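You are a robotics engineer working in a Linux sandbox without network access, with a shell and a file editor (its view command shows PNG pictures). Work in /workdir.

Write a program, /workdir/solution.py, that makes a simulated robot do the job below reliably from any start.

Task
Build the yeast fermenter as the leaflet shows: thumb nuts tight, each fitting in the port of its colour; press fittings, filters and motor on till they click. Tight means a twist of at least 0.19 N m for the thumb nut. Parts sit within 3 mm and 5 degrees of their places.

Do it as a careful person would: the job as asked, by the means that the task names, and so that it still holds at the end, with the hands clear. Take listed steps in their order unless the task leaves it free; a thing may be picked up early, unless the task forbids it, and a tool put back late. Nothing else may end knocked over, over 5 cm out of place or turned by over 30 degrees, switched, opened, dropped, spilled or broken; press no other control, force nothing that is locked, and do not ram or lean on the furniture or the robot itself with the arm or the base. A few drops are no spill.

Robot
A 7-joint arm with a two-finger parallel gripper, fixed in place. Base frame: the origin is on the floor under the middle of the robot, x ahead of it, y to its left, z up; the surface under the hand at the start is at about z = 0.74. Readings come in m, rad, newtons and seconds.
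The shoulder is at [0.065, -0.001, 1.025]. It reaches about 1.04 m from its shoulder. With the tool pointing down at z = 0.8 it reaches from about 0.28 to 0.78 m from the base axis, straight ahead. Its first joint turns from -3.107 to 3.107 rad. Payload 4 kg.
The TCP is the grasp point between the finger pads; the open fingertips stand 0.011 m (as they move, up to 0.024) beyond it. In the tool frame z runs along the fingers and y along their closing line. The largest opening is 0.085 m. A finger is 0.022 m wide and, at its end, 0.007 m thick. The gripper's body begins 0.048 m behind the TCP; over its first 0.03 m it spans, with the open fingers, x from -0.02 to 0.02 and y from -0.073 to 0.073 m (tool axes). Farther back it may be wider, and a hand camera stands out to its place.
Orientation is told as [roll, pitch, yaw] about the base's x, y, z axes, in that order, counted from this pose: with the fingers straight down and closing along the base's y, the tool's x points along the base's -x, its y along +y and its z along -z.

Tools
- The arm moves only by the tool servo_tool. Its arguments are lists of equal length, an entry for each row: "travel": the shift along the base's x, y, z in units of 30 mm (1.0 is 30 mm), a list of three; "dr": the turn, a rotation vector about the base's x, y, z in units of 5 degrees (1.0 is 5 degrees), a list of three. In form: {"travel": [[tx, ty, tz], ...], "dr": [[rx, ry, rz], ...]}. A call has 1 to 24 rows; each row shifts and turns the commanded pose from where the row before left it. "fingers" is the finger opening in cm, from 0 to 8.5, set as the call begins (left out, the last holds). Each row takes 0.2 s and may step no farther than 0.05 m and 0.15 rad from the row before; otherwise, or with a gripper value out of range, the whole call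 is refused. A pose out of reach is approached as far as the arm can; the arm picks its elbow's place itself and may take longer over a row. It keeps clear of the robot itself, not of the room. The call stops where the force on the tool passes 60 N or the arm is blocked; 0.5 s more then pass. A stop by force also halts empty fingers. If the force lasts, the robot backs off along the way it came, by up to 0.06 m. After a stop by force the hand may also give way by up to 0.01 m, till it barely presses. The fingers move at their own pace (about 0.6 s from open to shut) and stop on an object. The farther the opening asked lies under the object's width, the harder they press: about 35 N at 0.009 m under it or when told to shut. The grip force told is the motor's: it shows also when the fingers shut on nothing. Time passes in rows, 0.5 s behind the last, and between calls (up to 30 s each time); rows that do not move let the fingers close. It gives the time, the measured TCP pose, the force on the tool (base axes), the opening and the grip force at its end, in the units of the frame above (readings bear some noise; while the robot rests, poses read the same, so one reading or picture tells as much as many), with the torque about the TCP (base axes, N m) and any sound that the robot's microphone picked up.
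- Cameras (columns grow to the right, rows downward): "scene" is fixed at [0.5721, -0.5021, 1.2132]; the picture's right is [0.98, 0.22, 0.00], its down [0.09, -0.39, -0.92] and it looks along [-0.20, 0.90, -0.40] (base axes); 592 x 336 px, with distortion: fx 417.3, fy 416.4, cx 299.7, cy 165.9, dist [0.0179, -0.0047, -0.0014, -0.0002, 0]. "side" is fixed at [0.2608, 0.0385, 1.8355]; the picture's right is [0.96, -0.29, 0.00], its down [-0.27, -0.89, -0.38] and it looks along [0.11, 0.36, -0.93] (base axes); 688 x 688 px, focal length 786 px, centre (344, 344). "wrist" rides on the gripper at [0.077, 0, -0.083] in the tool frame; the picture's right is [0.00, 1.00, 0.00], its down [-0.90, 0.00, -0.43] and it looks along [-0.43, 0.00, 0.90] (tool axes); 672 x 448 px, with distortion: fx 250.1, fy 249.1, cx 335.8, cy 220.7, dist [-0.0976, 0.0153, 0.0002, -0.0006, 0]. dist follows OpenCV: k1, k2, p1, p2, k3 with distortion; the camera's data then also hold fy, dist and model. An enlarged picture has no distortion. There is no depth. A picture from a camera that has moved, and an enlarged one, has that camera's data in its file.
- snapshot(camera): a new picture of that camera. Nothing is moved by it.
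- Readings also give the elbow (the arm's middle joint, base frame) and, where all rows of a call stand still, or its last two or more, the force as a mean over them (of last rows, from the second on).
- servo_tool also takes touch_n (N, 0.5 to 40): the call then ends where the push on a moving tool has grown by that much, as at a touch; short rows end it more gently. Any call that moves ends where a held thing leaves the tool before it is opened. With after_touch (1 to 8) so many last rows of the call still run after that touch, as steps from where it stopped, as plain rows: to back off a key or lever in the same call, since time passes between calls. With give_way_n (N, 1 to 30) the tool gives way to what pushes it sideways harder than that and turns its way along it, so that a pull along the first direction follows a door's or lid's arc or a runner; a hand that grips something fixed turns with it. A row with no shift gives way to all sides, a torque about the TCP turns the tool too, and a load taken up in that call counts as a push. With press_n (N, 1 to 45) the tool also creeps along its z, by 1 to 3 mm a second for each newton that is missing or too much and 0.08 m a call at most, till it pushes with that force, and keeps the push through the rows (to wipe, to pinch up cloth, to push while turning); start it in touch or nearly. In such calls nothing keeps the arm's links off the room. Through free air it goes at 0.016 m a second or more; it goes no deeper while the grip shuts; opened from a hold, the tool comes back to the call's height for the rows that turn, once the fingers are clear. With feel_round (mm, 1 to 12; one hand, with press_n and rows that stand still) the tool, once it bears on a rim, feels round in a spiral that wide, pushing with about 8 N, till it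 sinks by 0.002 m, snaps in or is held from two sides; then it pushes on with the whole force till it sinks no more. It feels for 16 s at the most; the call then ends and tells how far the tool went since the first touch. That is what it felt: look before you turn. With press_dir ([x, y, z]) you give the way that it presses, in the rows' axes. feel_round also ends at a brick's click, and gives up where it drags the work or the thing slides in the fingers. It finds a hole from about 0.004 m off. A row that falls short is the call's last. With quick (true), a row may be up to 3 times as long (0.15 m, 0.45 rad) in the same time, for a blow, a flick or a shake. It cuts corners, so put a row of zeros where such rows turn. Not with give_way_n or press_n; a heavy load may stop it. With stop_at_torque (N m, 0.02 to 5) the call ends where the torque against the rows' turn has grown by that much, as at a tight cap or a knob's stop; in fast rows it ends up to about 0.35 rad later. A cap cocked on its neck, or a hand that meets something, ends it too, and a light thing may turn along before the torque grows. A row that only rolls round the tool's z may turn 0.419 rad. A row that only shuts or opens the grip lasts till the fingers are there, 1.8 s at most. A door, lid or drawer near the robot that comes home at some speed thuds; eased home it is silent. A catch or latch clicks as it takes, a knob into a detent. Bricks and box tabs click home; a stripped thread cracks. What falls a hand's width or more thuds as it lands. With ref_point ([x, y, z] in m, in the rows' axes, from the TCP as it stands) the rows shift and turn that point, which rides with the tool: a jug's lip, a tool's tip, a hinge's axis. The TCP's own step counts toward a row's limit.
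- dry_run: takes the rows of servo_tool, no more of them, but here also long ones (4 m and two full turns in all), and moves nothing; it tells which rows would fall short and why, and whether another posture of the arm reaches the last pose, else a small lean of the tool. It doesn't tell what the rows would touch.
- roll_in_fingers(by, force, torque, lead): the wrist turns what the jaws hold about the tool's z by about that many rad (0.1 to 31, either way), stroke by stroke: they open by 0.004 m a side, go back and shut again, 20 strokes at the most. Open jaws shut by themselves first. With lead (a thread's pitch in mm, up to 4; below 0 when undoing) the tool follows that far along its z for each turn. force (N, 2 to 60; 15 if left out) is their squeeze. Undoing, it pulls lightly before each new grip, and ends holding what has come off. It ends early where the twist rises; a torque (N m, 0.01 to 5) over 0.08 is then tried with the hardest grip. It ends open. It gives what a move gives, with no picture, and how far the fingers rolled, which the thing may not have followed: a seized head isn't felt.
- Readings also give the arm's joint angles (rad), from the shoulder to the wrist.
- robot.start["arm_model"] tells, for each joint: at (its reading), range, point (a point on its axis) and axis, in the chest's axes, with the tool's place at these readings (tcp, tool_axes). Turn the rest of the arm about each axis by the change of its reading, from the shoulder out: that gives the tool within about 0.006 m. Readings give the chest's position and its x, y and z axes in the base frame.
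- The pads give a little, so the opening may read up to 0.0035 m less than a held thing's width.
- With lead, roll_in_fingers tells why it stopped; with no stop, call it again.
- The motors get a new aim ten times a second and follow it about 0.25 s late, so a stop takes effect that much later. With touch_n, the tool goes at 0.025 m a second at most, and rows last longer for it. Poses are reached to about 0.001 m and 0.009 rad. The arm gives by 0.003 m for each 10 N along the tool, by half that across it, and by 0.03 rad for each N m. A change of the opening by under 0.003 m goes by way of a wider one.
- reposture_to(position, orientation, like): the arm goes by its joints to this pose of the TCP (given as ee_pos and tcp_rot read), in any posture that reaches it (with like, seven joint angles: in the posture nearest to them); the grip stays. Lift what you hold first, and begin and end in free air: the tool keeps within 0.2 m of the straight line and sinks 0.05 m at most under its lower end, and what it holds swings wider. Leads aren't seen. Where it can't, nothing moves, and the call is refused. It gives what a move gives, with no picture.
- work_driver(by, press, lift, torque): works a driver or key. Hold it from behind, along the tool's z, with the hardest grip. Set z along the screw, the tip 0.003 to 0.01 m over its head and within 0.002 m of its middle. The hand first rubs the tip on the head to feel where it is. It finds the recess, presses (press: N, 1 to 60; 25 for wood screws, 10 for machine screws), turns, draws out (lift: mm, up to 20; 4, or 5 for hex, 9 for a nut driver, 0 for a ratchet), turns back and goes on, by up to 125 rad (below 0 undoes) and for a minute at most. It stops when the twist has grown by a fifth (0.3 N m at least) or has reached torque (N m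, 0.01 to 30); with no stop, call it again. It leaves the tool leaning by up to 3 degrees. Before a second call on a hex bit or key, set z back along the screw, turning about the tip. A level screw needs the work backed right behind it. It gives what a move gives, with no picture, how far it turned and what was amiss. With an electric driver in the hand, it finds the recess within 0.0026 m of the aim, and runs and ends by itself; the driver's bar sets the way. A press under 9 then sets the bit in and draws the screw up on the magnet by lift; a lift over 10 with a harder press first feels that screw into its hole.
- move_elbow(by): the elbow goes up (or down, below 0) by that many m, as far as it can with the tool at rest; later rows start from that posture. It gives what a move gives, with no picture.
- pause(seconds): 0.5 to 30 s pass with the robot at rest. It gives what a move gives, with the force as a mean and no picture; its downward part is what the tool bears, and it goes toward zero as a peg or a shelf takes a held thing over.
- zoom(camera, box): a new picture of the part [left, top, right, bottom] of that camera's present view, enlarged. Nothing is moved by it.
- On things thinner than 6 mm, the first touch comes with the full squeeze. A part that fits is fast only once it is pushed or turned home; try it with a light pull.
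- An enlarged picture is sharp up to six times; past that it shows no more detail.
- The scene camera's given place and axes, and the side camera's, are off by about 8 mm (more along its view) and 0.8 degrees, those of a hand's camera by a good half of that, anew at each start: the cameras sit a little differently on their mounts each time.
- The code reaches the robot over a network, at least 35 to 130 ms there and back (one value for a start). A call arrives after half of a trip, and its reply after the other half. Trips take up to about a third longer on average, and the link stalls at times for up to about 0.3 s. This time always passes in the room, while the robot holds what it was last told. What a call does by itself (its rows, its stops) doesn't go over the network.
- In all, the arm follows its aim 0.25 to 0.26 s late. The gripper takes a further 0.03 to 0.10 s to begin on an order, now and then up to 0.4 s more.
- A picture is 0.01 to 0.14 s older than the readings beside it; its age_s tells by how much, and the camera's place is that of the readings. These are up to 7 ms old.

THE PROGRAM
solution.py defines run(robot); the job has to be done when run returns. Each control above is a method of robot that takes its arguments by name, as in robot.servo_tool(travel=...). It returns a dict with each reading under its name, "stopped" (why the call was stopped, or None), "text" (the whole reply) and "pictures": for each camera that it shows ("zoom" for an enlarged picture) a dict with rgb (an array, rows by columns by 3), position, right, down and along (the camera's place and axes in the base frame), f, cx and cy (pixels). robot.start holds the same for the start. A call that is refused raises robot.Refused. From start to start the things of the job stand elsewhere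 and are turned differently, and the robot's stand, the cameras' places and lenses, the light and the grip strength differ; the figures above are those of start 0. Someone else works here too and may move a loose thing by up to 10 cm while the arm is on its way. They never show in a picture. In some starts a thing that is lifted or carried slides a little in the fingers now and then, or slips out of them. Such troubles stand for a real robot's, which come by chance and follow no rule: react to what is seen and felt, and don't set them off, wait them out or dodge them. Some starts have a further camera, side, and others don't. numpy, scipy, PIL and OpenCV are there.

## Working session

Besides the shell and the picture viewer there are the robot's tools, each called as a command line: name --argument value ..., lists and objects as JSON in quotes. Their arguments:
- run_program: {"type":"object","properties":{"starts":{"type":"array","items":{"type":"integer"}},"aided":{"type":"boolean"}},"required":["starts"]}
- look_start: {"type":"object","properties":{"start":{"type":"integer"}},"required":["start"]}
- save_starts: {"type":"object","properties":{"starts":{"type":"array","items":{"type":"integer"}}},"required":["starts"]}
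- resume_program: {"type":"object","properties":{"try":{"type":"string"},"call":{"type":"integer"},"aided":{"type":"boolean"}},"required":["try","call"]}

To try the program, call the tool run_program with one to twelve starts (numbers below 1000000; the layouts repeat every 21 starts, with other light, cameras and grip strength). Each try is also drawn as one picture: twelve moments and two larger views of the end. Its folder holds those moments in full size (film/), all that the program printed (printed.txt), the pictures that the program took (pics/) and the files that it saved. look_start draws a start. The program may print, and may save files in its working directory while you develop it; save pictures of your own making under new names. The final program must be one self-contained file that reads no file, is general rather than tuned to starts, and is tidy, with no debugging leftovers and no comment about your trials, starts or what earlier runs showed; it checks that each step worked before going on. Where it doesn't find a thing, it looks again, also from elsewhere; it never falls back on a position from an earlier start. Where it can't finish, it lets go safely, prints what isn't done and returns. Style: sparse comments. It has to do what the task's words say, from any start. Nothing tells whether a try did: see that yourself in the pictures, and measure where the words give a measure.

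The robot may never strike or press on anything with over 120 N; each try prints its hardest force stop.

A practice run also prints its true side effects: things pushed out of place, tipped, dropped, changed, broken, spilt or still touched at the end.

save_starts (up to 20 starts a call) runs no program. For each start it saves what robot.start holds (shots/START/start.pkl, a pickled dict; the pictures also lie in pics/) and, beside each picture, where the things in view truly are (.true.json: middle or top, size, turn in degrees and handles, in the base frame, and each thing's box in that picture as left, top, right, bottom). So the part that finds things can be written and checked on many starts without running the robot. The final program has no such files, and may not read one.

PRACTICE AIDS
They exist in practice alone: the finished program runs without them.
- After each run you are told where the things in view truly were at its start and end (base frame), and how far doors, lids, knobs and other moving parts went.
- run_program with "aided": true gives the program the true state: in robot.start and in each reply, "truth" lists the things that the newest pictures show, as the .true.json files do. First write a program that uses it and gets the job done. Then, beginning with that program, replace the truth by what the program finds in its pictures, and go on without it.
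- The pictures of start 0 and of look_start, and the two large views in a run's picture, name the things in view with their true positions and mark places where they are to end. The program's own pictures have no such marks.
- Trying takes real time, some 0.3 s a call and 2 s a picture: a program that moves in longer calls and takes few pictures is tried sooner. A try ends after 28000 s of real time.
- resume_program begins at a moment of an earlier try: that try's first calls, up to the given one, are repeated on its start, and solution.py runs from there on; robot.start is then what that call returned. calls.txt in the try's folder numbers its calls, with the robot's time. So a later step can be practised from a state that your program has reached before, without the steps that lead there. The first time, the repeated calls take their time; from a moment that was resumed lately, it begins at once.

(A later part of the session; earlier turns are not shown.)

View /tmp/a.png

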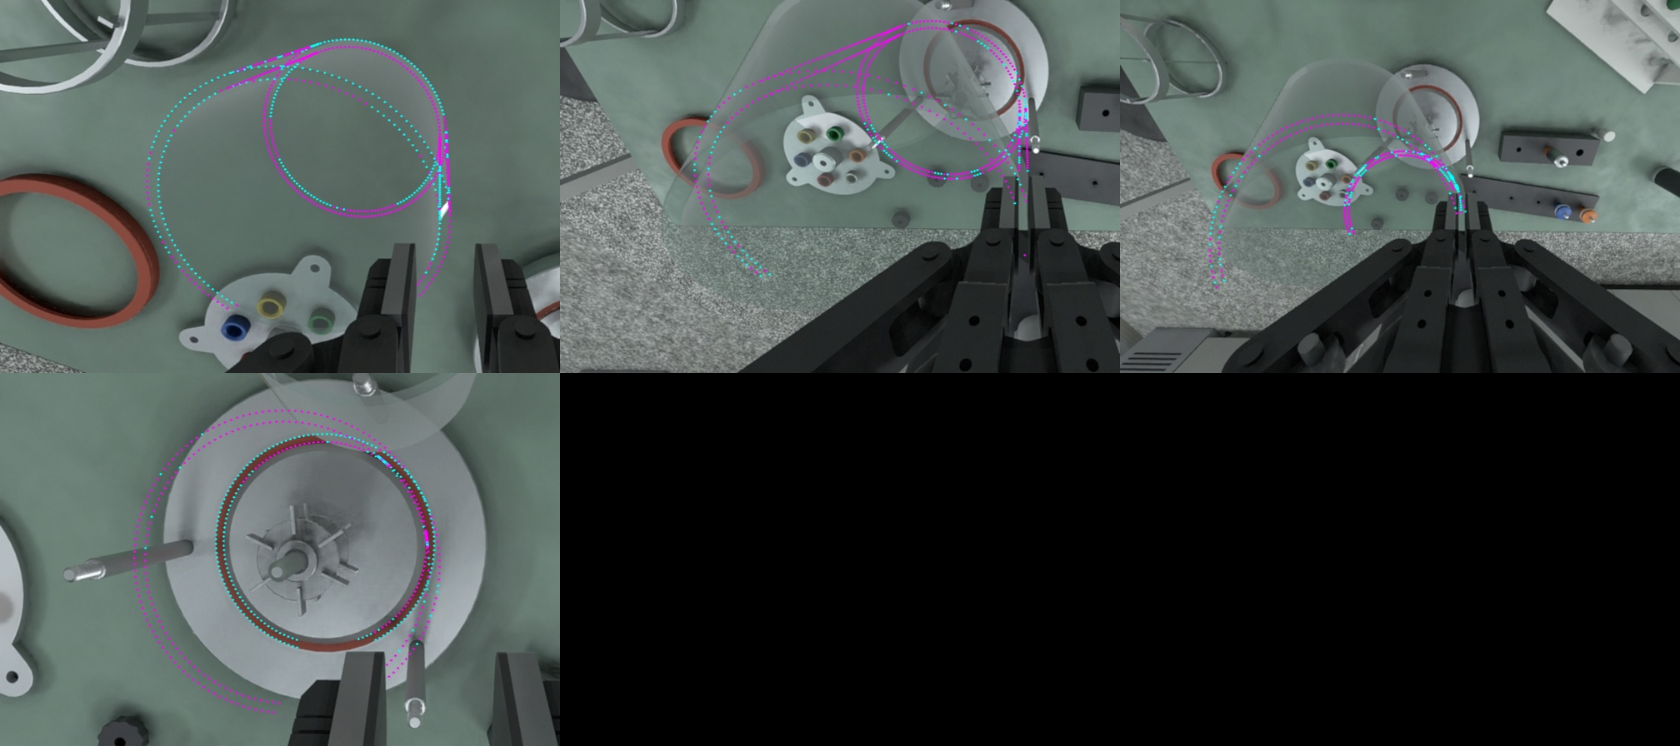

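```bash
cd /workdir && wc -l src/*.py && cat src/f_job.py
```

```text
  116 src/a_geo.py
  135 src/b_models.py
  260 src/c_vision.py
  279 src/d_arm.py
  175 src/e_search.py
  877 src/f_job.py
 1842 total
# ---------------------------------------------------------------- the parts

TRAY_TOP, BLOCK_TOP, RACK_TOP = 8.0, 32.0, 122.0
STEEPEST, SLANT = np.radians([61, 47])
ODD_LEANS = np.radians([22, 45, 68, 112, 135, 158, 180])
RACK = {"red probe": -75, "green probe": -25, "yellow probe": 25, "sparger": 75}
BLOCK = {"shaft": -55, "condenser": 0, "plug": 55}
TRAY = ("lower impeller", "upper impeller", "spacer", "orange filter", "blue filter")
FLOOR = Model(solid((200, 0), (200, 200)))


class Choice(NamedTuple):
    hand: Pose
    opening: float
    cost: float = 0.0
    makeshift: bool = False


class Part:
    """A loose part. The fingertips reach down to `floor` on it and close across `width`, `off` from its axis.

    It rests at one of the heights `rests` over the bench, in a stand whose top is at `stand`; `stem` goes into a port.
    Its shape repeats after a turn by `period`, or is round. Loose on the bench it leans by one of `leans` degrees.
    """

    def __init__(self, name, model, look, width, floor, pad=10.0, off=0.0, play=12.0, period=0.0,
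                 rests=(0.0,), stand=0.0, trust=0.55, leans=(0, 90), stem=0.0):
        self.name, self.model, self.look, self.period, self.trust = name, model, look, period, trust
        self.width, self.floor, self.pad, self.off, self.opening = width, floor, pad, off, width + play
        self.rests, self.stand, self.leans, self.stem = rests, stand, np.radians(leans), stem
        self.reversible = model in (CAGE, SPACER, IMPELLER)
        self.odd_leans = ODD_LEANS[ODD_LEANS < np.pi / 2] if self.reversible else ODD_LEANS
        self.pose, self.sunk, self.placed, self.home = None, 0.0, False, None

    def sunk_at(self, point):
        return max(BENCH + self.stand - point[2], 0.0) if point[2] > BENCH + 2 else 0.0

    def rest(self, pose, sunk=0.0, placed=False):
        self.pose, self.sunk, self.placed = pose, sunk, placed
        if sunk and not placed:
            self.home = pose

    def evened(self, pose):
        """The measured pose, rid of what is only noise."""
        model, R = self.model, pose.R
        if not self.period:
            R = leaning(pose)
        if pose.lean < 0.03 + 0.8 / model.radius:
            R = turn(pose.yaw)
        lowest = model.lowest(pose)
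        return model.resting(np.array([*pose(model.middle)[:2], lowest if lowest > BENCH + 3 else BENCH]), R)

    def alike(self):
        """Its pose and, if it has fallen over and both its ends are the same, that pose end for end."""
        ends = (0, np.pi) if self.reversible and self.pose.lean > 0.5 else (0,)
        return [self.pose.turned(end * self.pose.R[:, 1], self.pose(self.model.middle)) for end in ends]

    def grip(self, pose, yaw, slant, side=1, higher=0.0):
        """A pose of the hand round the part, with yaw and slant in the part's own axes."""
        R, tips = hand_axes(yaw, slant), fingertips(self.width)
        height = self.floor + higher + self.pad * abs(np.cos(slant)) + 11 * abs(np.sin(slant))
        hand = pose @ Pose(height * UP + side * self.off * R[:, 1] - (tips - self.pad) * R[:, 2], R)
        lowest = hand([0, 0, tips])[2] - abs(hand.R[2, :2]) @ [11, self.width / 2 + 7]
        return hand.raised(max(self.model.lowest(pose) + 1.5 - lowest, 0))

    def grips(self):
        """The usual grips; their cost grows with the hand's tilt and its slant against the part."""
        yaws = np.arange(24) * np.pi / 12
        if self.model in (IMPELLER, PLATE):
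            yaws = (self.model is IMPELLER) * np.pi / 2 + np.arange(6) * np.pi / 3
        elif self.model is CAGE:
            yaws = np.add.outer(np.arange(4) * np.pi / 2, np.radians([28, 45, 62])).ravel()
        slants = np.radians([0, 5, 10, 18, 26, 34, 42, 50, 60, 75, 90, 105, 120, 135, 150, 165, 180])
        slants = np.union1d(slants, -slants)
        sides, shifts = (1, -1) if self.off else (1,), (0, 8) if self.model is PLUG else (0,)
        for pose, slant, yaw, side, higher in product(self.alike(), slants, yaws, sides, shifts):
            if abs(abs(slant) - pose.lean) > STEEPEST or (self.off and abs(slant) > 1):
                continue
            hand = self.grip(pose, yaw, slant, side, higher)
            tilt, askew = np.pi - hand.lean, abs(hand.R[2, 1])
            if tilt < STEEPEST and askew < (0.5 if self.period or self.off else 0.15):
                cost = 5 * bool(slant) + 60 * abs(slant) + 20 * tilt + 150 * askew + 3 * higher + 100 * (abs(slant) > SLANT)
                yield Choice(hand, self.opening, cost)

    def pinches(self):
        """Makeshift grips, across the part or end to end, that serve to take it out of a tight spot."""
        skin, axis, half = self.pose(self.model.skin), self.pose.R[:, 2], self.model.height / 2
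        yaws = bearing(axis) + np.arange(24 * (self.model.radius < 30)) * np.pi / 12
        for yaw, tilt, roll in product(yaws, np.radians(np.arange(-60, 61, 15)), (0, -0.22, 0.22)):
            R = hand_axes(yaw, tilt) @ spin([roll, 0, 0])
            along = abs(R[:, 1] @ axis)
            heights = np.linspace(4 - half, half - 4, 2 + int(half / 7)) if along < 0.23 else [0] * int(along > 0.97 or half < 10)
            for height, shift, depth in product(heights, (0, -7, 7), (2.5, 7)):
                tips = self.pose((half + height) * UP) + R @ [shift, 0, depth]
                x, y, z = ((skin - tips) @ R).T
                width = 2 * abs(y[(abs(x) < 13) & (z < 2)]).max(initial=0)
                if 3 < width < 70 and z[abs(x) < 22].min() > -55:
                    cost = 200 + 20 * abs(tilt) + 90 * abs(roll) + 0.4 * abs(height) + 2 * abs(shift) - 3 * depth + 100 * along * (1 - along)
                    yield Choice(Pose(tips, R).backed(fingertips(width)), round(width + 7), cost, True)

    def depth_in(self, hand):
        """How far the part stands back between the fingers."""
        return fingertips(self.width) - hand.inv()(self.bounds(self.pose, 0))[:, 2].min()

    def prisms(self):
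        """The part as obstacles. A ring in its place is made lower, since the fingers set the next one round its rim."""
        ends = [(self.pose(at), self.pose(at + z * UP), r) for at, r, z in self.model.posts]
        lower = 25 if self.placed and self.off else 0
        return [prism(a, b, max(a[2], b[2]) + r * np.sin(self.pose.lean) - lower, r) for a, b, r in ends]

    def bounds(self, pose, margin, sunk=0.0):
        around = np.arange(16) * np.pi / 8
        heights = np.linspace(sunk - margin / 2, self.model.height + margin / 2, 4)
        return pose(polar(self.model.radius + margin, around, heights[:, None]).reshape(-1, 3))


def kit():
    """The parts, in the order in which they are best told apart."""
    def probe(colour, model):
        return Part(colour + " probe", model, Look(((9.1, 134),), (colour, 0, 8, 134)), 18, 106, 12,
                    rests=(22,), stand=RACK_TOP, leans=(88,), stem=100)

    def air_filter(colour):
        return Part(colour + " filter", FILTER, Look(((15, 28.7),), (colour, 6, 13, 30)), 30, 11,
                    rests=(TRAY_TOP, 0), leans=(0, 27, 90, 139))

    def impeller(name):
        return Part(name, IMPELLER, Look(((17.5, 8), (8.6, 14), (4.5, 14)), ("steel", 10, 16, 8)), 48, 2.5, 6,
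                    play=14, period=np.pi / 3, rests=(TRAY_TOP, 0))

    def nut(name):
        return Part(name, NUT, Look(((13, 17), (3.2, 17)), ("black", 5, 12.5, 17)), 25.5, 4, 7,
                    play=16, trust=0.45, leans=(0, 52, 90, 180))

    parts = [
        Part("base", BASE, Look(((90, 21), (60.5, 22), (55.3, 22)), ("white", 65, 85, 22)), 0, 0, period=2 * np.pi, trust=0.45),
        Part("head plate", PLATE, Look(((66, 8), (15, 28)), ("white", 52, 64, 8)), 30, 12, 9, play=9,
             period=2 * np.pi, leans=(0,)),
        Part("gasket", GASKET, Look(((64.7, 12), (55.5, 12)), ("red", 57, 63, 12)), 9.5, 6.5, 3, 60, 18,
             trust=0.3, leans=(0,)),
        Part("cage", CAGE, Look(((54.5, 95.5), (51.5, 95.5), (54.5, 15.5))), 3, 86, 5, 53, 18, np.pi / 2, trust=0.45),
        Part("glass", GLASS, Look(((60, 120), (60, 0))), 4, 95, 12, 58, 16, trust=0.3, leans=(0,)),
        Part("motor", MOTOR, Look(((20, 73), (5.8, 81)), ("black", 8, 17, 75)), 40, 48, 13, trust=0.45),
        probe("yellow", THIN_PROBE), probe("green", PROBE), probe("red", PROBE),
        Part("sparger", SPARGER, Look(((9.1, 144),), ("blue", 5, 8, 144)), 18, 116, 12,
             rests=(12,), stand=RACK_TOP, leans=(88,), stem=110),
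        air_filter("orange"), air_filter("blue"), impeller("lower impeller"), impeller("upper impeller"),
        Part("plug", PLUG, Look(((9.3, 42),), ("white", 0, 8, 42)), 18, 26.5,
             rests=(10, 0), stand=BLOCK_TOP, leans=(0, 90, 180), stem=22),
        Part("spacer", SPACER, Look(((8, 28), (4.5, 28)), ("white", 5, 7.5, 28)), 16, 5, play=16, rests=(TRAY_TOP, 0)),
        Part("condenser", CONDENSER, Look(((11, 73), (4, 81))), 22, 46, 12,
             rests=(10,), stand=BLOCK_TOP, leans=(90,), stem=22),
        Part("shaft", SHAFT, Look(((7, 34), (4, 131))), 8, 105, 15, play=22,
             rests=(4,), stand=BLOCK_TOP, leans=(92,)),
        nut("nut 1"), nut("nut 2"), nut("nut 3")]
    return {part.name: part for part in parts}


def stand_pose(parts, holes):
    """A stand's pose, from the two farthest of its parts that are as far apart as their holes."""
    found = [(hole, parts[name].pose.p) for name, hole in holes.items() if parts[name].pose and parts[name].sunk]
    pairs = [(j - i, i, a, b) for (i, a), (j, b) in combinations(found, 2) if abs(gap(a, b) - (j - i)) < 6]
    if not pairs:
        return None
    _, hole, a, b = max(pairs, key=lambda pair: pair[0])
    return Pose([*a[:2], BENCH], turn(bearing(b - a))) @ Pose([-hole, 0, 0])


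def boxes(pose, *sizes):
    return [prism(pose([-length / 2, 0, 0]), pose([length / 2, 0, 0]), BENCH + height, half_width=width / 2)
            for length, width, height in sizes if pose]


def tray_under(parts):
    pegs = [part.pose.p for part in parts if part.pose and part.pose.p[2] > BENCH + 4]
    pegs = [peg for peg in pegs if gap(peg, np.median(pegs, 0)) < 170]
    if len(pegs) < 2:
        return []
    a, b = max(product(pegs, pegs), key=lambda ends: gap(*ends))
    tray = prism(a - 30 * unit(b - a), b + 30 * unit(b - a), BENCH + TRAY_TOP - 1, half_width=34)
    return [tray] + [prism(peg, peg, BENCH + 22, 3.5) for peg in pegs]


# ---------------------------------------------------------------- looking and moving

class Bench:
    """Knows where the things are, and moves the hand among them."""

    def __init__(self, robot):
        self.arm = Arm(robot)
        self.parts = kit()
        self.base, self.glass, self.plate = (self.parts[name] for name in ("base", "glass", "head plate"))
        self.stands, self.card, self.unseen, self.gains = Obstacles(), [], [], None
        self.middle, self.first_map, self.last_map = None, None, None
        self.held, self.in_hand = None, None

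    def others(self, but):
        return [part for part in self.parts.values() if part.pose and part not in (but, self.held)]

    def obstacles(self, but=None):
        return self.stands + self.card + self.unseen + [piece for part in self.others(but) for piece in part.prisms()]

    def travel(self, goal, opening=None):
        arm, body, obstacles = self.arm, hand_cloud(round(max(self.arm.opening, opening or 0))), self.obstacles()
        if self.held:
            body = np.concatenate([body, self.held.bounds(self.in_hand, 0)])
        else:
            # The empty hand passes loose things at a height that also clears them if they have been moved.
            loose = [part for part in self.others(self.base) if not part.placed]
            obstacles += [prism(part.pose.p, part.pose.p, BENCH + part.model.height, part.model.radius + 100) for part in loose]
        arm.travel(goal, body, obstacles, bool(self.held), opening)
        if not arm.is_at(goal, 10) and Posture(goal).margin > 0:
            arm.unwind()
            arm.travel(goal, body, obstacles, bool(self.held), opening)

    def choose(self, choices, but=None, lift=30.0):
        obstacles, best, least = self.obstacles(but), None, np.inf
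        for choice in sorted(choices, key=lambda choice: choice.cost):
            if choice.cost < least and (total := choice.cost + strain(choice.hand, choice.opening, obstacles, lift)) < least:
                best, least = choice, total
        return best

    def look_round(self, points, back, rolls=(-1.3, 0.0, 1.3)):
        """Views of the points from several sides, with the hand at least that far back from their middle."""
        middle, views = points.mean(0), []
        for roll in rolls:
            places = [Choice(Pose(middle, hand_axes(bearing(middle - SHOULDER) + np.pi, tilt) @ turn(-roll)).backed(back + more),
                             round(self.arm.opening), 60 * abs(tilt) + 0.3 * more)
                      for tilt in (-0.3, 0, 0.3, 0.6, 0.8) for more in (0, 50, 100, 160)]
            if place := self.choose(places, lift=0):
                self.travel(place.hand)
                views.append(self.arm.view_of(points))
        return views

    def camera_at(self, azimuth, radius, height, tilt):
        R = hand_axes(azimuth + np.pi, np.radians(tilt))
        return Pose(SHOULDER * [1, 1, 0] + polar(radius, azimuth, BENCH + height) - R @ CAMERA.p, R)

    def scan(self, *place):
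        """Pictures of all that shows ahead of the fingers."""
        self.travel(self.camera_at(*place), None if self.held else 85)
        return [self.arm.view((across, 0.29), 0.5) for across in (0.29, 0.71)]

    def survey(self, shift=0.0):
        middle = bearing(self.middle - SHOULDER) + shift
        far = [(middle + np.radians(side), 500, 400, 27) for side in (-39, -13, 13, 39)]
        near = [(middle + np.radians(side), 430, 390, 0) for side in (42, 14, -14, -42)]
        return [view for place in far + near for view in self.scan(*place)]

    def facing(self, part, views, pose):
        """The pose, turned about the part's own axis as suits the views."""
        if part is self.plate:
            yaws = np.radians(np.arange(0, 360, 4))
            rims = polar(8.5, np.arange(6) * np.pi / 3)
            matches = [colour_matches(views, pose(np.concatenate([(PORTS[colour] + rims) @ turn(-yaw) for yaw in yaws])),
                                      colour, self.gains)[0] for colour in HUES]
            return pose @ Pose(R=turn(yaws[np.sum(matches, 0).reshape(len(yaws), -1).sum(1).argmax()]))
        changes = grid((2, 2), (2, 2), None, None, None, (0.1, 0.033))
        sectors = np.arange(0, part.period - 0.01, np.pi / 15)
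        scores = [Freedom(pose @ Pose(R=turn(yaw)), np.zeros(6), pose.R).scores(views, part.model, changes, 1.2) for yaw in sectors]
        _, best = max(((s.max(), yaw + changes[s.argmax(), 5]) for s, yaw in zip(scores, sectors)), default=(0, 0))
< truncated lines 270-599 >
...d.inv() @ part.pose
        if not self.grip.makeshift:
            self.in_hand.p[1] = np.sign(self.in_hand.p[1]) * part.off
        if self.holding():
            stopped = arm.line(arm.aim.raised(part.sunk + 15), step=20)
            self.check_hold()
            if not stopped and np.linalg.norm(arm.reply["ft_torque"]) < 0.42:
                self.failed = []
                return
            arm.descend(max(arm.aim.p[2] - self.grip.hand.p[2], 0.5), 3)
        self.held = None
        self.failed.append(arm.aim.R)
        arm.fingers(self.grip.opening)
        raise Trouble(f"the {part.name} does not come along")

    @property
    def carried(self):
        return self.arm.hand @ self.in_hand

    def measure_held(self):
        self.check_hold()
        part = self.held
        for margin, changes in ((9, grid((2, 1), None, (10, 1), None, (0.1, 0.02), (0.3, 0.02) if part is self.plate else None)),
                                (35, grid((14, 1), None, (24, 1), None, (0.5, 0.025), None))):
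            view = self.arm.view_of(part.bounds(self.carried, margin))
            spread = [0.5, 0.4, 4, 0.03 if part.off else 0.004, 0.03, 0.1 if part.period or part.off else 0]
            pivot = view.hand([0, 0, fingertips(part.width) - part.pad])
            freedom = Freedom(view.hand @ self.in_hand, np.multiply(spread, margin / 9), axes_round(view.hand.R[:, 1], UP), pivot)
            found, share = fit([view], part.model, freedom, changes)
            if share > 0.7 * part.trust:
                self.in_hand = view.hand.inv() @ found
                return
        raise BadGrip(f"the {part.name} is not in the fingers as it should be")

    def hand_for(self, pose):
        return pose @ self.in_hand.inv()

    def placing(self, pose, cost=0.0):
        return Choice(self.hand_for(pose), self.grip.opening, cost)

    def bring(self, seat, clear, stop=0.0):
        """Holds the part `clear` over its seat; gives the seat, turned as suits the hand."""
        part = self.held
        yaws = np.arange(0, 2 * np.pi - 0.01, part.period if part.model in (PLATE, CAGE) else np.pi / 12)
        for _ in range(3):
            place = self.choose([self.placing(seat @ Pose(stop * UP, turn(yaw))) for yaw in yaws], lift=clear - stop)
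            if place is None or self.grip.makeshift or self.in_hand.lean < np.pi - SLANT:
                break
            self.seat = (place.hand @ self.in_hand).raised(-stop)
            self.travel(self.hand_for(self.seat.raised(clear)))
            self.measure_held()
            if self.carried.lean < 0.12:
                return self.seat if part.period else Pose(seat.p, seat.R @ turn(wrap(self.carried.yaw - seat.yaw)))
        raise BadGrip(f"the {part.name} cannot be set in its place with this grip")

    def height_over(self, seat):
        return self.carried.p[2] - seat.p[2]

    def insert(self, seat, gate, to, arrived):
        """Lowers the part toward `to`, through a narrow place at `gate`; both are heights over the seat.

        Where the part is stopped before it has arrived, it is measured anew and tried a little to the side.
        """
        part, arm = self.held, self.arm
        arm.heard = ""
        for offset in ROUND_ABOUT:
            arm.settle_at(self.hand_for(seat.shifted(offset).raised(gate + 2.5)), 0.7 if part.off or part.model in (PLATE, MOTOR) else 1.2)
            self.check_hold()
            arm.descend(self.height_over(seat) - to, 5 if part.off else 10)
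            self.check_hold()
            if arrived():
                return
            arm.line(arm.aim.raised(gate + 8 - self.height_over(seat)), step=20, rest=3)
            self.measure_held()
        raise BadGrip(f"the {part.name} does not go down")

    def let_go(self, pose, sunk=0.0, placed=True):
        part, self.held = self.held, None
        self.arm.fingers(self.grip.opening)
        part.rest(pose, sunk, placed)
        self.arm.line(self.arm.aim.backed(max(part.depth_in(self.arm.aim), 10) + 30), step=25, rest=3)

    def check_seated(self, part, allowed=3.0):
        """Gives the height over the bench at which the part is seen."""
        for all_round in (False, True):
            pose = self.measure(part, 2.0 if all_round else 0.2, 8.0, all_round)
            if pose and pose.p[2] - part.pose.p[2] < allowed + (not all_round):
                return pose.p[2] - BENCH
        self.lost_at, part.pose, part.placed = part.pose.p, pose, False
        raise Trouble(f"the {part.name} is not in its place")

    def free_spots(self, part):
        """Ways to put the held part on the bare bench: best upright, else lying so that it is easy to grip."""
        model, obstacles = part.model, self.obstacles()
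        x, y, z = FINGERS_DOWN @ self.in_hand.R[:, 2]
        tilts = [wrap(side * lean - np.arctan2(x, z)) for lean in {*part.leans, part.pose.lean} for side in (1, -1)]
        tilts = [0.0] if abs(y) > 0.7 else [tilt for tilt in tilts if -SLANT < tilt < STEEPEST + 0.1]
        for spot, tilt, yaw in product(self.last_map.clearings(model.radius + 12), tilts, np.arange(12) * np.pi / 6):
            pose = model.resting(spot, hand_axes(yaw, tilt) @ self.in_hand.R)
            room = min(self.last_map.room_round(part.bounds(pose, 0)), clearance(part.bounds(pose, 0), obstacles))
            if room > 8:
                short = np.clip(BENCH + 2.5 - self.hand_for(pose)(hand_cloud(round(self.arm.opening)))[:, 2].min(), 0, 8)
                next_grip = part.grip(Pose(pose.p, leaning(pose)), 0, -min(pose.lean, max(0.73, pose.lean - 0.84)))
                awkward = min(strain(next_grip, part.opening, obstacles, 55), 200)
                yield self.placing(pose.raised(short), 100 * pose.lean + 4 * short - room + awkward)

    def set_down(self):
        """Puts the held part back in its stand, else on a free spot, else where it was."""
        part = self.held
        homeward = part.home and not self.grip.makeshift and self.in_hand.lean > np.pi - STEEPEST
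        homes = [self.placing(part.home @ Pose(R=turn(yaw))) for yaw in np.arange(24) * np.pi / 12 if homeward]
        if place := self.choose(homes, lift=part.stand):
            pose, sunk = place.hand @ self.in_hand, part.sunk_at(part.home.p)
            with suppress(BadGrip):
                self.travel(place.hand.raised(sunk + 14))
                self.measure_held()
                self.insert(pose, sunk, -4, lambda: self.height_over(pose) < 5)
                return self.let_go(pose, sunk, placed=False)
        place = self.choose([*self.free_spots(part), *[self.placing(part.pose, 600)] * (not part.sunk)], lift=20)
        if place is None:
            raise Trouble(f"there is no place to put the {part.name} down")
        self.travel(place.hand.raised(20))
        self.arm.descend(21, 3)
        self.let_go(part.evened(place.hand @ self.in_hand), placed=False)

    def stack(self, part, guide, height, gate, stop):
        """Sets the part over the guide's middle; the fingers can follow it down to `stop` over its seat."""
        seat = Pose([*self.parts[guide].pose.p[:2], BENCH + height], self.base.pose.R)
        seat = self.bring(seat, max(gate, 30) + 14 if part.model is SHAFT else STACK_TOP + 14 - height, stop)
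        self.insert(seat, gate, stop or -4, lambda: self.height_over(seat) < stop + 4)
        self.let_go(seat)
        self.check_seated(part)
        if part.model in (GLASS, CAGE):
            self.glass.pose = self.measure(self.glass, 3.0) or self.glass.pose

    def resists_pull(self):
        return self.arm.follow([self.arm.aim.raised(k / 2) for k in range(1, 13)], touch_n=3)

    def start_nut(self, part, stud):
        seat = self.bring(self.base.pose @ Pose(stud + NUT_START * UP), 16.5)
        self.insert(seat, 2.5, NUT_SEAT - NUT_START, self.resists_pull)
        self.let_go(seat)
        self.check_seated(part)

    def screw(self, part, by):
        """Turns a nut down its stud; gives how far it went before it came tight on the plate, or None."""
        arm, rolled, tight = self.arm, 0.0, False
        grip = self.choose([grip for grip in part.grips() if grip.hand.lean > np.pi - 0.01], part)
        if grip is None:
            raise Trouble(f"there is no way to reach the {part.name}")
        self.enclose(part, grip)
        while rolled < by - 1 and not tight:
            reply = arm.call("roll_in_fingers", by=min(by - rolled, 31.0), force=15, torque=NUT_TORQUE, lead=1.0)
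            arm.aim = arm.hand
            rolled += max(abs(reply["fingers rolled"]), 0.2)
            tight = "torque asked" in (reply["stopped"] or "")
        self.held = part
        self.let_go(Pose([*part.pose.p[:2], max(part.pose.p[2] - rolled / (2 * np.pi), BENCH + NUT_SEAT)]))
        height = self.check_seated(part, 8.0)
        if BENCH + height > part.pose.p[2] + 2.5:
            part.pose = Pose([*part.pose.p[:2], BENCH + height])
        return rolled if tight and height < NUT_SEAT + 3.5 else None

    def tighten_nuts(self):
        """Runs all nuts down, then tightens them in turn till none moves any more."""
        nuts, firm = list(zip((part for part in self.parts.values() if part.model is NUT), STUDS)), 0
        for nut, stud in nuts[::-1] + nuts * 6:
            try:
                if not nut.placed:
                    self.install(nut.name, self.start_nut, stud)
                rolled = self.screw(nut, 28 if nut.pose.p[2] > BENCH + NUT_START - 0.5 else 15)
            except Hopeless:
                raise
            except Trouble:
                self.arm.line(self.arm.aim.backed(30), step=20)
                self.follow_base()
                rolled = None
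            firm = firm + 1 if rolled is not None and rolled < 1.5 else 0
            if firm == 3:
                return
        raise Trouble("the nuts do not come tight")

    def press_on(self, part, below, place, gate):
        arm = self.arm
        seat = self.bring(self.parts[below].pose @ Pose(place), gate + 14)
        self.insert(seat, gate, -4, lambda: "snap" in arm.heard or self.height_over(seat) < 6)
        for force in (12, 20, 26):
            if "snap" not in arm.heard:
                arm.follow([arm.aim] * 4, press_n=force, press_dir=[0, 0, -1])
        if "snap" not in arm.heard:
            raise BadGrip(f"the {part.name} does not click")
        self.let_go(seat, part.stem)
        self.check_seated(part)

    def recover(self, part, trouble):
        """Draws back after a step that failed; tells if the part has dropped into its place."""
        arm = self.arm
        if self.held and self.holding():
            arm.line(arm.aim.raised(40), step=20)
            if isinstance(trouble, BadGrip):
                self.set_down()
                self.follow_base()
            return False
        if self.held:
            bounds = part.bounds(self.carried, 0)
            self.held, self.lost_at, part.pose = None, self.carried.p, None
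            top = bounds[:, 2].max() + min(rise_needed(bounds, self.obstacles(), part.model.size - part.model.height), 0)
            self.unseen = [prism(self.lost_at, self.lost_at, top, part.model.radius + 30)]
        arm.follow([arm.aim] * 4, self.grip.opening if self.grip else None)
        arm.line(arm.aim.backed(50), step=20)
        if part.pose is None and self.seat and gap(self.lost_at, self.seat.p) < 20:
            part.rest(self.seat, part.stem, True)
            self.check_seated(part)
            self.unseen = []
            return True
        return False

    def install(self, name, step, *where):
        part = self.parts[name]
        self.seat, self.unseen, self.failed = None, [], []
        for attempts_left in range(9, -1, -1):
            try:
                if self.held is not part:
                    self.pick(part)
                return step(part, *where)
            except Trouble as trouble:
                if not attempts_left or isinstance(trouble, Hopeless):
                    raise Hopeless(str(trouble)) from None
                with suppress(Trouble):
                    if self.recover(part, trouble) and (step != self.press_on or "snap" in self.arm.heard):
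                        return

    def withdraw(self):
        """Leaves whatever is held at rest, and takes the hand away."""
        arm = self.arm
        with suppress(Trouble):
            if self.held and self.holding():
                self.set_down()
        with suppress(Trouble):
            if self.held and self.holding():
                arm.descend(arm.hand.p[2] - BENCH, 3)
            arm.fingers(self.grip.opening if self.held else arm.opening)
            self.held = None
            arm.line(arm.aim.raised(70), step=20, rest=2)

    def measure_plate(self):
        plate = self.plate
        views = self.look_round(plate.bounds(plate.pose, 6), 85, (-0.9, 0.9))
        nuts = [(part.model, part.pose) for part in self.parts.values() if part.model is NUT]
        pose, share = fit(views, PLATE, Freedom(plate.pose, [1, 1, 1, 0.01, 0.01, 0.02]), hiding=nuts)
        if share > plate.trust:
            plate.pose = pose

    def steps(self):
        yield "finding the parts", self.take_stock
        for name, *where in (("shaft", "base", 29.5, 28, 0), ("lower impeller", "base", 63.5, 101, 38),
                             ("spacer", "base", 77.5, 87, 23), ("upper impeller", "base", 105.5, 59, 0),
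                             ("glass", "base", 22.3, 8, 0), ("cage", "glass", 30, 112, 28),
                             ("gasket", "glass", 133.3, 9, 0), ("head plate", "base", 145, 19.5, 0)):
            yield name, partial(self.install, name, self.stack, *where)
        for number, stud in enumerate(STUDS, 1):
            yield f"nut {number}", partial(self.install, f"nut {number}", self.start_nut, stud)
        yield "tightening the nuts", self.tighten_nuts
        yield "measuring the head plate", self.measure_plate
        for name, colour in (("yellow probe", "yellow"), ("green probe", "green"), ("red probe", "red"),
                             ("plug", "white"), ("condenser", "orange"), ("sparger", "blue")):
            stem = self.parts[name].stem
            yield name, partial(self.install, name, self.press_on, "head plate", PORTS[colour] - stem * UP, stem)
        for name, below, height, gate in (("orange filter", "condenser", CONDENSER.height - 10, 10),
                                          ("blue filter", "sparger", SPARGER.height - 10, 10), ("motor", "head plate", 15.2, 14)):
            yield name, partial(self.install, name, self.press_on, below, height * UP, gate)


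def run(robot):
    job = Job(robot)
    steps = list(job.steps())
    for done, (_, step) in enumerate(steps):
        try:
            step()
        except Trouble as trouble:
            print(f"Stopped: {trouble}. Not done: {', '.join(name for name, _ in steps[done:])}.")
            break
    else:
        print("The fermenter is built.")
    job.withdraw()
```

```bash
cd /workdir && sed -n 268,602p src/f_job.py
```

```text
        colour, inner, outer, z = part.look.face
        points = pose(polar(0.25 * inner + 0.75 * outer, np.arange(16) * np.pi / 8, z - 3 * np.sin(pose.lean)))
        matches, shown = colour_matches(views, points, colour, self.gains, hiding)
        return matches[shown].mean() if shown.any() else 0.5

    def neighbours(self, part, pose):
        return [(other.model, other.pose) for other in self.others(part)
                if gap(other.pose.p, pose.p) < other.model.radius + part.model.size + 90]

    def match(self, part, views, freedom, changes=None, blur=0.6, tries=3, sunk=0.0):
        """Fits the part to the views; gives a merit, which is above 1 where it is surely there, and its pose."""
        ground = [(FLOOR, freedom.pose.raised(sunk - FLOOR.height))] if sunk else []
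        hiding = ground + self.neighbours(part, freedom.pose) + [(self.stands, Pose())]
        pose, share = fit(views, part.model, freedom, changes, blur, hiding, tries)
        if not share:
            return 0.0, pose
        outlines = [(view, pose(view.outline(part.model, pose, ground)[0])) for view in views]
        bare = max((view.shows(points, hiding).mean() for view, points in outlines if len(points)), default=0)
        return share * min(2.2 * bare, 1) * (0.4 + 0.6 * self.tint(part, views, pose, hiding)) / part.trust, pose

    def examine(self, part, views, point, slack):
        """The merit and pose of the part, standing about at the point."""
        sunk = part.sunk_at(point)
        views = best_views(views, part.bounds(Pose(point), 0, sunk), 1 if slack > 5 else 3)
        if not views:
            return 0.0, None
        spread = [slack, slack, slack if slack > 5 else 0.3, 0, 0, 0.1 if part.period else 0]
        changes = grid((slack, slack / 4), (slack, slack / 4), None, None, None, (0.06, 0.03) if part.period else None)
        merit, pose = self.match(part, views, Freedom(self.facing(part, views, Pose(point)), spread), changes, slack / 5, 1, sunk)
        return merit, Pose([*pose.p[:2], point[2]], pose.R)

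    def identify(self, part, view, point, leans):
        """The likeliest (merit, pose) of a part that has come to rest near the point, upright or with one of these leans."""
        model, reach, found = part.model, part.model.leeway, []
        step = np.clip(max(model.size / 30, reach / 18), 1.5, 4)
        for lean in np.union1d(0.0, leans):
            lying, trials = np.sin(lean) > 0.1, []
            changes = grid((reach, step), (reach, step), None, None, None, (0.13, 1.5 * step / model.size) if lying else None)
            for yaw in np.arange(24 if lying else 1) * np.pi / 12:
                pose = model.resting(point, turn(yaw) @ spin([0, lean, 0]))
                freedom = Freedom(pose, np.zeros(6), pivot=pose(model.middle))
                scores = freedom.scores([view], model, changes, step / 2)
                trials.append((scores.max(), freedom.at(changes[scores.argmax()])))
            for _, pose in sorted(trials, key=lambda trial: -trial[0])[:3]:
                freedom = Freedom(self.facing(part, [view], pose), [3, 3, 4, 0.05, 0.05, 0.1], pivot=pose(model.middle))
                found.append(self.match(part, [view], freedom, grid((3, 1), (3, 1), (6, 6), None, None, (0.06, 0.02)), 0.8, 1))
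        return sorted(found, key=lambda entry: -entry[0])[:4]

    def sightings(self, part, chart, slack=3.0):
        """Poses at which the map shows the part standing, the likeliest first."""
        taken = [(other.pose.p, other.model.radius * (0.8 if other is self.plate else 1) + 0.5 * part.model.radius)
                 for other in self.others(part)]
        seen = (point for z in part.rests for point in chart.candidates(part.look, BENCH + z, taken, slack / 3))
        doubtful = []
        for point in chain([part.home.p] if part.home else [], seen):
            merit, pose = self.examine(part, chart.views, point, slack)
            merit -= 0.3 * (gap(point, SHOULDER) > 780)
            if merit > 1.2:
                yield pose
            elif merit > 0.8:
                doubtful.append((merit, pose))
        yield from (pose for _, pose in sorted(doubtful, key=lambda entry: -entry[0]))

    def find(self, part, chart, slack=3.0):
        if pose := next(self.sightings(part, chart, slack), None):
            part.rest(pose, part.sunk_at(pose.p))
        return bool(pose)

    def find_stand(self, holes, chart):
        """A stand's pose; its parts that were found elsewhere, or not at all, are sought in their holes."""
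        stand = stand_pose(self.parts, holes)
        for name, hole in holes.items() if stand else ():
            part = self.parts[name]
            home = stand @ Pose([hole, 0, part.rests[0]])
            if part.pose is None or np.linalg.norm(part.pose.p - home.p) > 6:
                part.home = home
                self.find(part, chart)
        return stand

    def find_base(self):
        start = bearing(self.arm.hand.p - SHOULDER)
        self.arm.reposture([self.camera_at(start + side, radius, 490, 8) for side in (0, 0.2, -0.2) for radius in (500, 540)])
        for side in np.radians([0, 40, -40, 80, -80]):
            views = self.scan(start + side, 500, 490, 8)
            self.gains = white_balance(views)
            if self.find(self.base, Map(views, polar(500, start + side), 560, self.gains), 8.0):
                self.middle = self.base.pose.p + polar(20, bearing(self.base.pose.p - SHOULDER))
                return
        raise Trouble("the base is nowhere to be seen")

    def calibrate(self):
        """Finds the camera's true place on the hand by looking at the head plate from all round."""
        pose, views = self.plate.pose, []
        for roll, x, y, z in ((0, 0, 0, 110), (1.6, 0, 0, 110), (0.8, 0, 170, 205), (-0.8, 0, -170, 205),
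                              (-1.6, 0, 0, 110), (0, -60, 0, 205)):
            R = hand_axes(bearing(pose.p - SHOULDER) + np.pi + roll)
            self.travel(Pose(pose.p + R @ [x, y, 0] + z * UP, R), 40)
            views.append(self.arm.view_of(self.plate.bounds(pose, 15)))
        mount, pose, share = calibrate(views, PLATE, pose, self.arm.mount)
        if share > 0.65:
            self.arm.mount = mount
            self.plate.rest(Pose([*pose.p[:2], BENCH], pose.R))
        return share > 0.65

    def chart(self, views):
        for view in views:
            view.mount(self.arm.mount)
        self.gains = white_balance(views)
        self.last_map = Map(views, self.middle, 600, self.gains, self.card)
        self.first_map = self.first_map or self.last_map
        return self.last_map

    def take_stock(self):
        self.find_base()
        for shift in (0.0, 0.2, -0.2):
            views = self.survey(shift)
            if self.find(self.plate, self.chart(views), 8.0) and self.calibrate():
                break
        else:
            raise Trouble("the head plate could not be measured")
        self.chart(self.first_map.views)
        self.find(self.base, self.chart(views))
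        self.card = self.last_map.card(self.base.pose)
        for shift in (0.2, -0.2, None):
            chart = self.chart(views)
            for part in self.parts.values():
                if part.pose is None:
                    self.find(part, chart)
            rack, block = self.find_stand(RACK, chart), self.find_stand(BLOCK, chart)
            if all(part.pose for part in self.parts.values()) or shift is None:
                break
            views = self.survey(shift)
        self.stands += boxes(rack, (222, 33, RACK_TOP), (222, 74, 5)) + boxes(block, (171, 50, BLOCK_TOP))
        self.stands += tray_under([self.parts[name] for name in TRAY])
        self.measure_base()

    def measure_base(self):
        base = self.base
        views = self.look_round(base.bounds(base.pose, 6), 135)
        changes = grid((4, 1), (4, 1), None, None, None, (0.06, 0.03))
        turns = [Freedom(base.pose @ Pose(R=turn(yaw)), [3, 3, 0.3, 0, 0, 0.05]) for yaw in np.radians([0, 115, -115, 130, -130])]
        pose, share = max((fit(views, BASE, freedom, changes, tries=1) for freedom in turns), key=lambda found: found[1])
        if share < base.trust:
            raise Trouble("the base could not be measured")
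        base.pose = Pose([*pose.p[:2], BENCH], pose.R)

    def follow_base(self):
        """Measures the base again, in case it has been pushed, and moves what is built on it along."""
        base = self.base
        views = self.look_round(base.bounds(base.pose, 20), 170)
        changes = grid((18, 1.5), (18, 1.5), None, None, None, (0.24, 0.03))
        merit, pose = self.match(base, views, Freedom(base.pose, [5, 5, 0.3, 0, 0, 0.1]), changes, 1.0)
        if merit > 1 and abs(pose(STUDS) - base.pose(STUDS))[:, :2].max() > 0.8:
            moved = Pose([*pose.p[:2], BENCH], pose.R) @ base.pose.inv()
            for part in [base] + [part for part in self.others(base) if part.placed]:
                part.pose = moved @ part.pose

    def measure(self, part, reach, rise=0.0, all_round=False):
        """The pose of a part that is within reach of where it is thought to be, or None."""
        bounds = part.bounds(part.pose, max(reach, rise) + 3, part.sunk)
        views = self.look_round(bounds, 110) if all_round else [self.arm.view_of(bounds)]
        spread = [reach, reach, rise, 0, 0, 0.2 if part.period else 0]
        changes = grid((reach, 1), (reach, 1), (rise, 1), None, None, (0.06, 0.03) if part.period else None)
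        merit, pose = self.match(part, views, Freedom(part.pose, spread), changes, sunk=part.sunk)
        if views and part.model.lines:
            merit, pose = self.match(part, views, Freedom(self.facing(part, views, pose), spread))
        return pose if merit > 0.9 else None

    def could_lie(self, part, pose):
        """Tells if a pose is borne up, lies in no other thing and, if fallen over, did not show in the first pictures."""
        bounds, height, others = part.bounds(pose, 0), part.model.lowest(pose) - BENCH, self.others(part)
        solids = self.stands + self.card + [piece for other in others if not other.off for piece in other.prisms()]
        side, above = beside(part.bounds(pose, -0.3 * part.model.radius), solids)
        if height < -3.5 or ((side < 0) & (above < 0)).any(1).mean() > 0.4:
            return False
        if height > 6 and clearance(bounds, self.stands + [piece for other in others for piece in other.prisms()]) > 5:
            return False
        earlier = best_views(self.first_map.views, bounds, 2) if pose.lean > 0.2 else []
        return self.match(part, earlier, Freedom(pose, [1, 1, 1, 0.01, 0.01, 0.01]))[0] < 0.6

    def busiest(self, part, views, middle):
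        """The three points round the middle where most unexplained edges, and most of the part's colour, show."""
        def density(view, image):
            blurred = cv2.GaussianBlur(image, (0, 0), part.model.size / 4 * view.scale(middle))
            return sample(blurred, view.project(points + 10 * UP)[None])[0]

        points, found = middle + grid((105, 3), (105, 3), None, None, None, None)[:, :3], []
        points = points[np.linalg.norm(points - middle, axis=1) < 105]
        busy = sum(density(view, np.linalg.norm(edge_field(view, 0.5), axis=-1)) for view in views)
        if part.look.face:
            busy *= 0.3 + sum(density(view, likeness(smoothed(view) * self.gains, part.look.face[0])) for view in views)
        while len(found) < 3:
            found.append(points[busy.argmax()])
            busy[np.linalg.norm(points - found[-1], axis=1) < part.model.leeway] = -1
        return found

    def recognise(self, part, views, point, leans):
        """The (merit, pose) of the part near the point that best suits all the views."""
        coarse = grid(None, (42, 3), None, (0.3, 0.05), None, (0.3, 0.05))
        fine = grid((3, 1.5), (6, 3), (3, 1.5), (0.07, 0.017), None, (0.07, 0.017))
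        best, most, middle = None, 0.0, part.model.middle
        for view in views:
            for _, pose in self.identify(part, view, point, leans):
                axes = axes_round(unit(pose(middle) - view.camera.p), view.camera.R[:, 0])
                for changes, blur in ((coarse, 1.2), (fine, 0.7)):
                    freedom = Freedom(pose, [3, 10, 3, 0.1, 0.1, 0.1], axes, pose(middle))
                    merit, pose = self.match(part, views, freedom, changes, blur, 2)
                    if merit > max(most, 0.7) and self.could_lie(part, pose):
                        best, most = pose, merit
                    if merit < 0.7 * max(most, 0.9):
                        break
        return most, best

    def inspect(self, part, point, least, wide=False, propped=False):
        """Looks for the part near the point from three sides, also as propped on something; tells if it is there."""
        model = part.model
        extent = (80 if wide else model.leeway) + model.size / 2
        ring = point + polar(extent, np.arange(16) * np.pi / 8)
        views = self.look_round(np.concatenate([ring, ring + 1.5 * model.radius * UP]), 70 + extent)
        for view in views:
            view.explain(self.neighbours(part, Pose(point)))
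        spots, merit, pose = self.busiest(part, views, point) if wide and views else [point], 0.0, None
        for spot, leans in [(spot, part.leans) for spot in spots] + [(spot, part.odd_leans) for spot in spots[:2] if propped]:
            merit, pose = max((merit, pose), self.recognise(part, views, spot, leans), key=lambda found: found[0])
            if merit > 1.5 or (merit > least and model.lowest(pose) < BENCH + 3):
                break
        if wide and 0.75 < merit < 1.4:
            return self.inspect(part, np.array([*pose(model.middle)[:2], max(model.lowest(pose), BENCH)]), least, False, propped)
        if merit > least:
            part.rest(part.evened(pose))
        return merit > least

    def places(self, part, chart, last, leans, count):
        """Where the part may have come to rest, as (point, wide), the likeliest first."""
        doubtful, offered = [], []
        for point in sorted(chart.newcomers(self.first_map, part.model), key=lambda point: gap(point, last))[:count]:
            views = best_views(chart.views, part.bounds(Pose(point), 10), 2)
            found = sorted((entry for view in views for entry in self.identify(part, view, point, leans)), key=lambda entry: -entry[0])
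            merit, pose = next((entry for entry in found if self.could_lie(part, entry[1])), (0, Pose(point)))
            place = np.array([*pose(part.model.middle)[:2], BENCH])
            if merit > 1 and all(gap(place, other) > 15 for other in offered):
                offered.append(place)
                yield place, False
            else:
                doubtful.append((merit - gap(point, last) / 500, point))
        for height in (153, 25) if self.glass.placed else (25,):
            yield self.base.pose.p + height * UP, True
        yield np.array([*last[:2], BENCH]), True
        yield from ((point, False) for _, point in sorted(doubtful, key=lambda entry: -entry[0])[:4])

    def search(self, part, last):
        """Finds a part that was last known to be at a point, however it has come to rest."""
        for shift, leans, count, least in ((0.0, part.leans, 30, 1.05), (0.2, [*part.leans, *part.odd_leans], 8, 0.93)):
            part.rest(None)
            self.arm.rise(BENCH + 300)
            chart = self.chart(self.survey(shift))
            for pose in islice(self.sightings(part, chart), 3):
                if sunk := part.sunk_at(pose.p):
                    part.rest(pose, sunk)
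                if self.measure(part, 4, all_round=True) if sunk else self.inspect(part, pose.p, least):
                    return
                part.rest(None)
            for point, wide in self.places(part, chart, last, leans, count):
                if self.inspect(part, point, least, wide, propped=gap(point, last) < 170):
                    return
        raise Hopeless(f"the {part.name} is nowhere to be seen")


# ---------------------------------------------------------------- the job

STACK_TOP, NUT_START, NUT_SEAT, NUT_TORQUE = 164.5, 159.0, 153.5, 0.26
ROUND_ABOUT = np.concatenate([np.zeros((2, 3)), polar(1.2, np.radians([0, 120, 240])), polar(2.0, np.radians([60, 180, 300]))])


class Job(Bench):
    def __init__(self, robot):
        super().__init__(robot)
        self.grip, self.seat, self.lost_at, self.failed = None, None, None, []

    def plan_grip(self, part):
        def best(grips):
            misses = [(grip, sum(np.trace(grip.hand.R.T @ R) > 2.85 for R in self.failed)) for grip in grips]
            return self.choose([grip._replace(cost=grip.cost + 60 * n) for grip, n in misses], part, max(part.sunk + 12, 55))

        return (not self.failed and best(part.grips())) or best([*part.grips(), *part.pinches()])

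    def reach_for(self, part):
        """Brings the open fingers round the part."""
        for _ in range(3):
            if part.pose is None:
                self.search(part, self.middle if self.lost_at is None else self.lost_at)
            self.unseen = []
            self.lost_at = part.pose.p
            if grip := self.plan_grip(part):
                self.travel(grip.hand.backed(part.depth_in(grip.hand) + 30), grip.opening)
                part.pose = self.measure(part, 9) or self.measure(part, 9, all_round=True)
                if grip := part.pose and self.plan_grip(part):
                    return self.enclose(part, grip)
            part.pose = None
        raise Hopeless(f"there is no way to get at the {part.name}")

    def enclose(self, part, grip):
        self.grip, hand, depth = grip, grip.hand, part.depth_in(grip.hand) + 4
        self.travel(hand.backed(depth), grip.opening)
        if not self.arm.is_at(hand.backed(depth), 6) or self.arm.descend(depth, 8, hand.R[:, 2]):
            self.failed.append(hand.R)
            raise Trouble(f"the fingers do not get round the {part.name}")

    def holding(self):
        if self.grip.makeshift:
            return 1 < self.arm.opening < self.grip.opening - 3
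        width = self.held.width
        return max(width - 5.0, 0.7) < self.arm.opening < width + (5 if self.held.off else 2.5)

    def check_hold(self):
        if not self.holding():
            raise Trouble(f"the {self.held.name} has left the fingers")

    def pick(self, part):
        arm = self.arm
        self.reach_for(part)
        arm.fingers(0)
        part.pose = min(part.alike(), key=lambda pose: pose.R[:, 2] @ arm.hand.R[:, 2])
        self.held, self.in_hand = part, arm.hand.inv() @ part.pose
        if not self.grip.makeshift:
            self.in_hand.p[1] = np.sign(self.in_hand.p[1]) * part.off
        if self.holding():
            stopped = arm.line(arm.aim.raised(part.sunk + 15), step=20)
            self.check_hold()
            if not stopped and np.linalg.norm(arm.reply["ft_torque"]) < 0.42:
                self.failed = []
                return
            arm.descend(max(arm.aim.p[2] - self.grip.hand.p[2], 0.5), 3)
        self.held = None
        self.failed.append(arm.aim.R)
```

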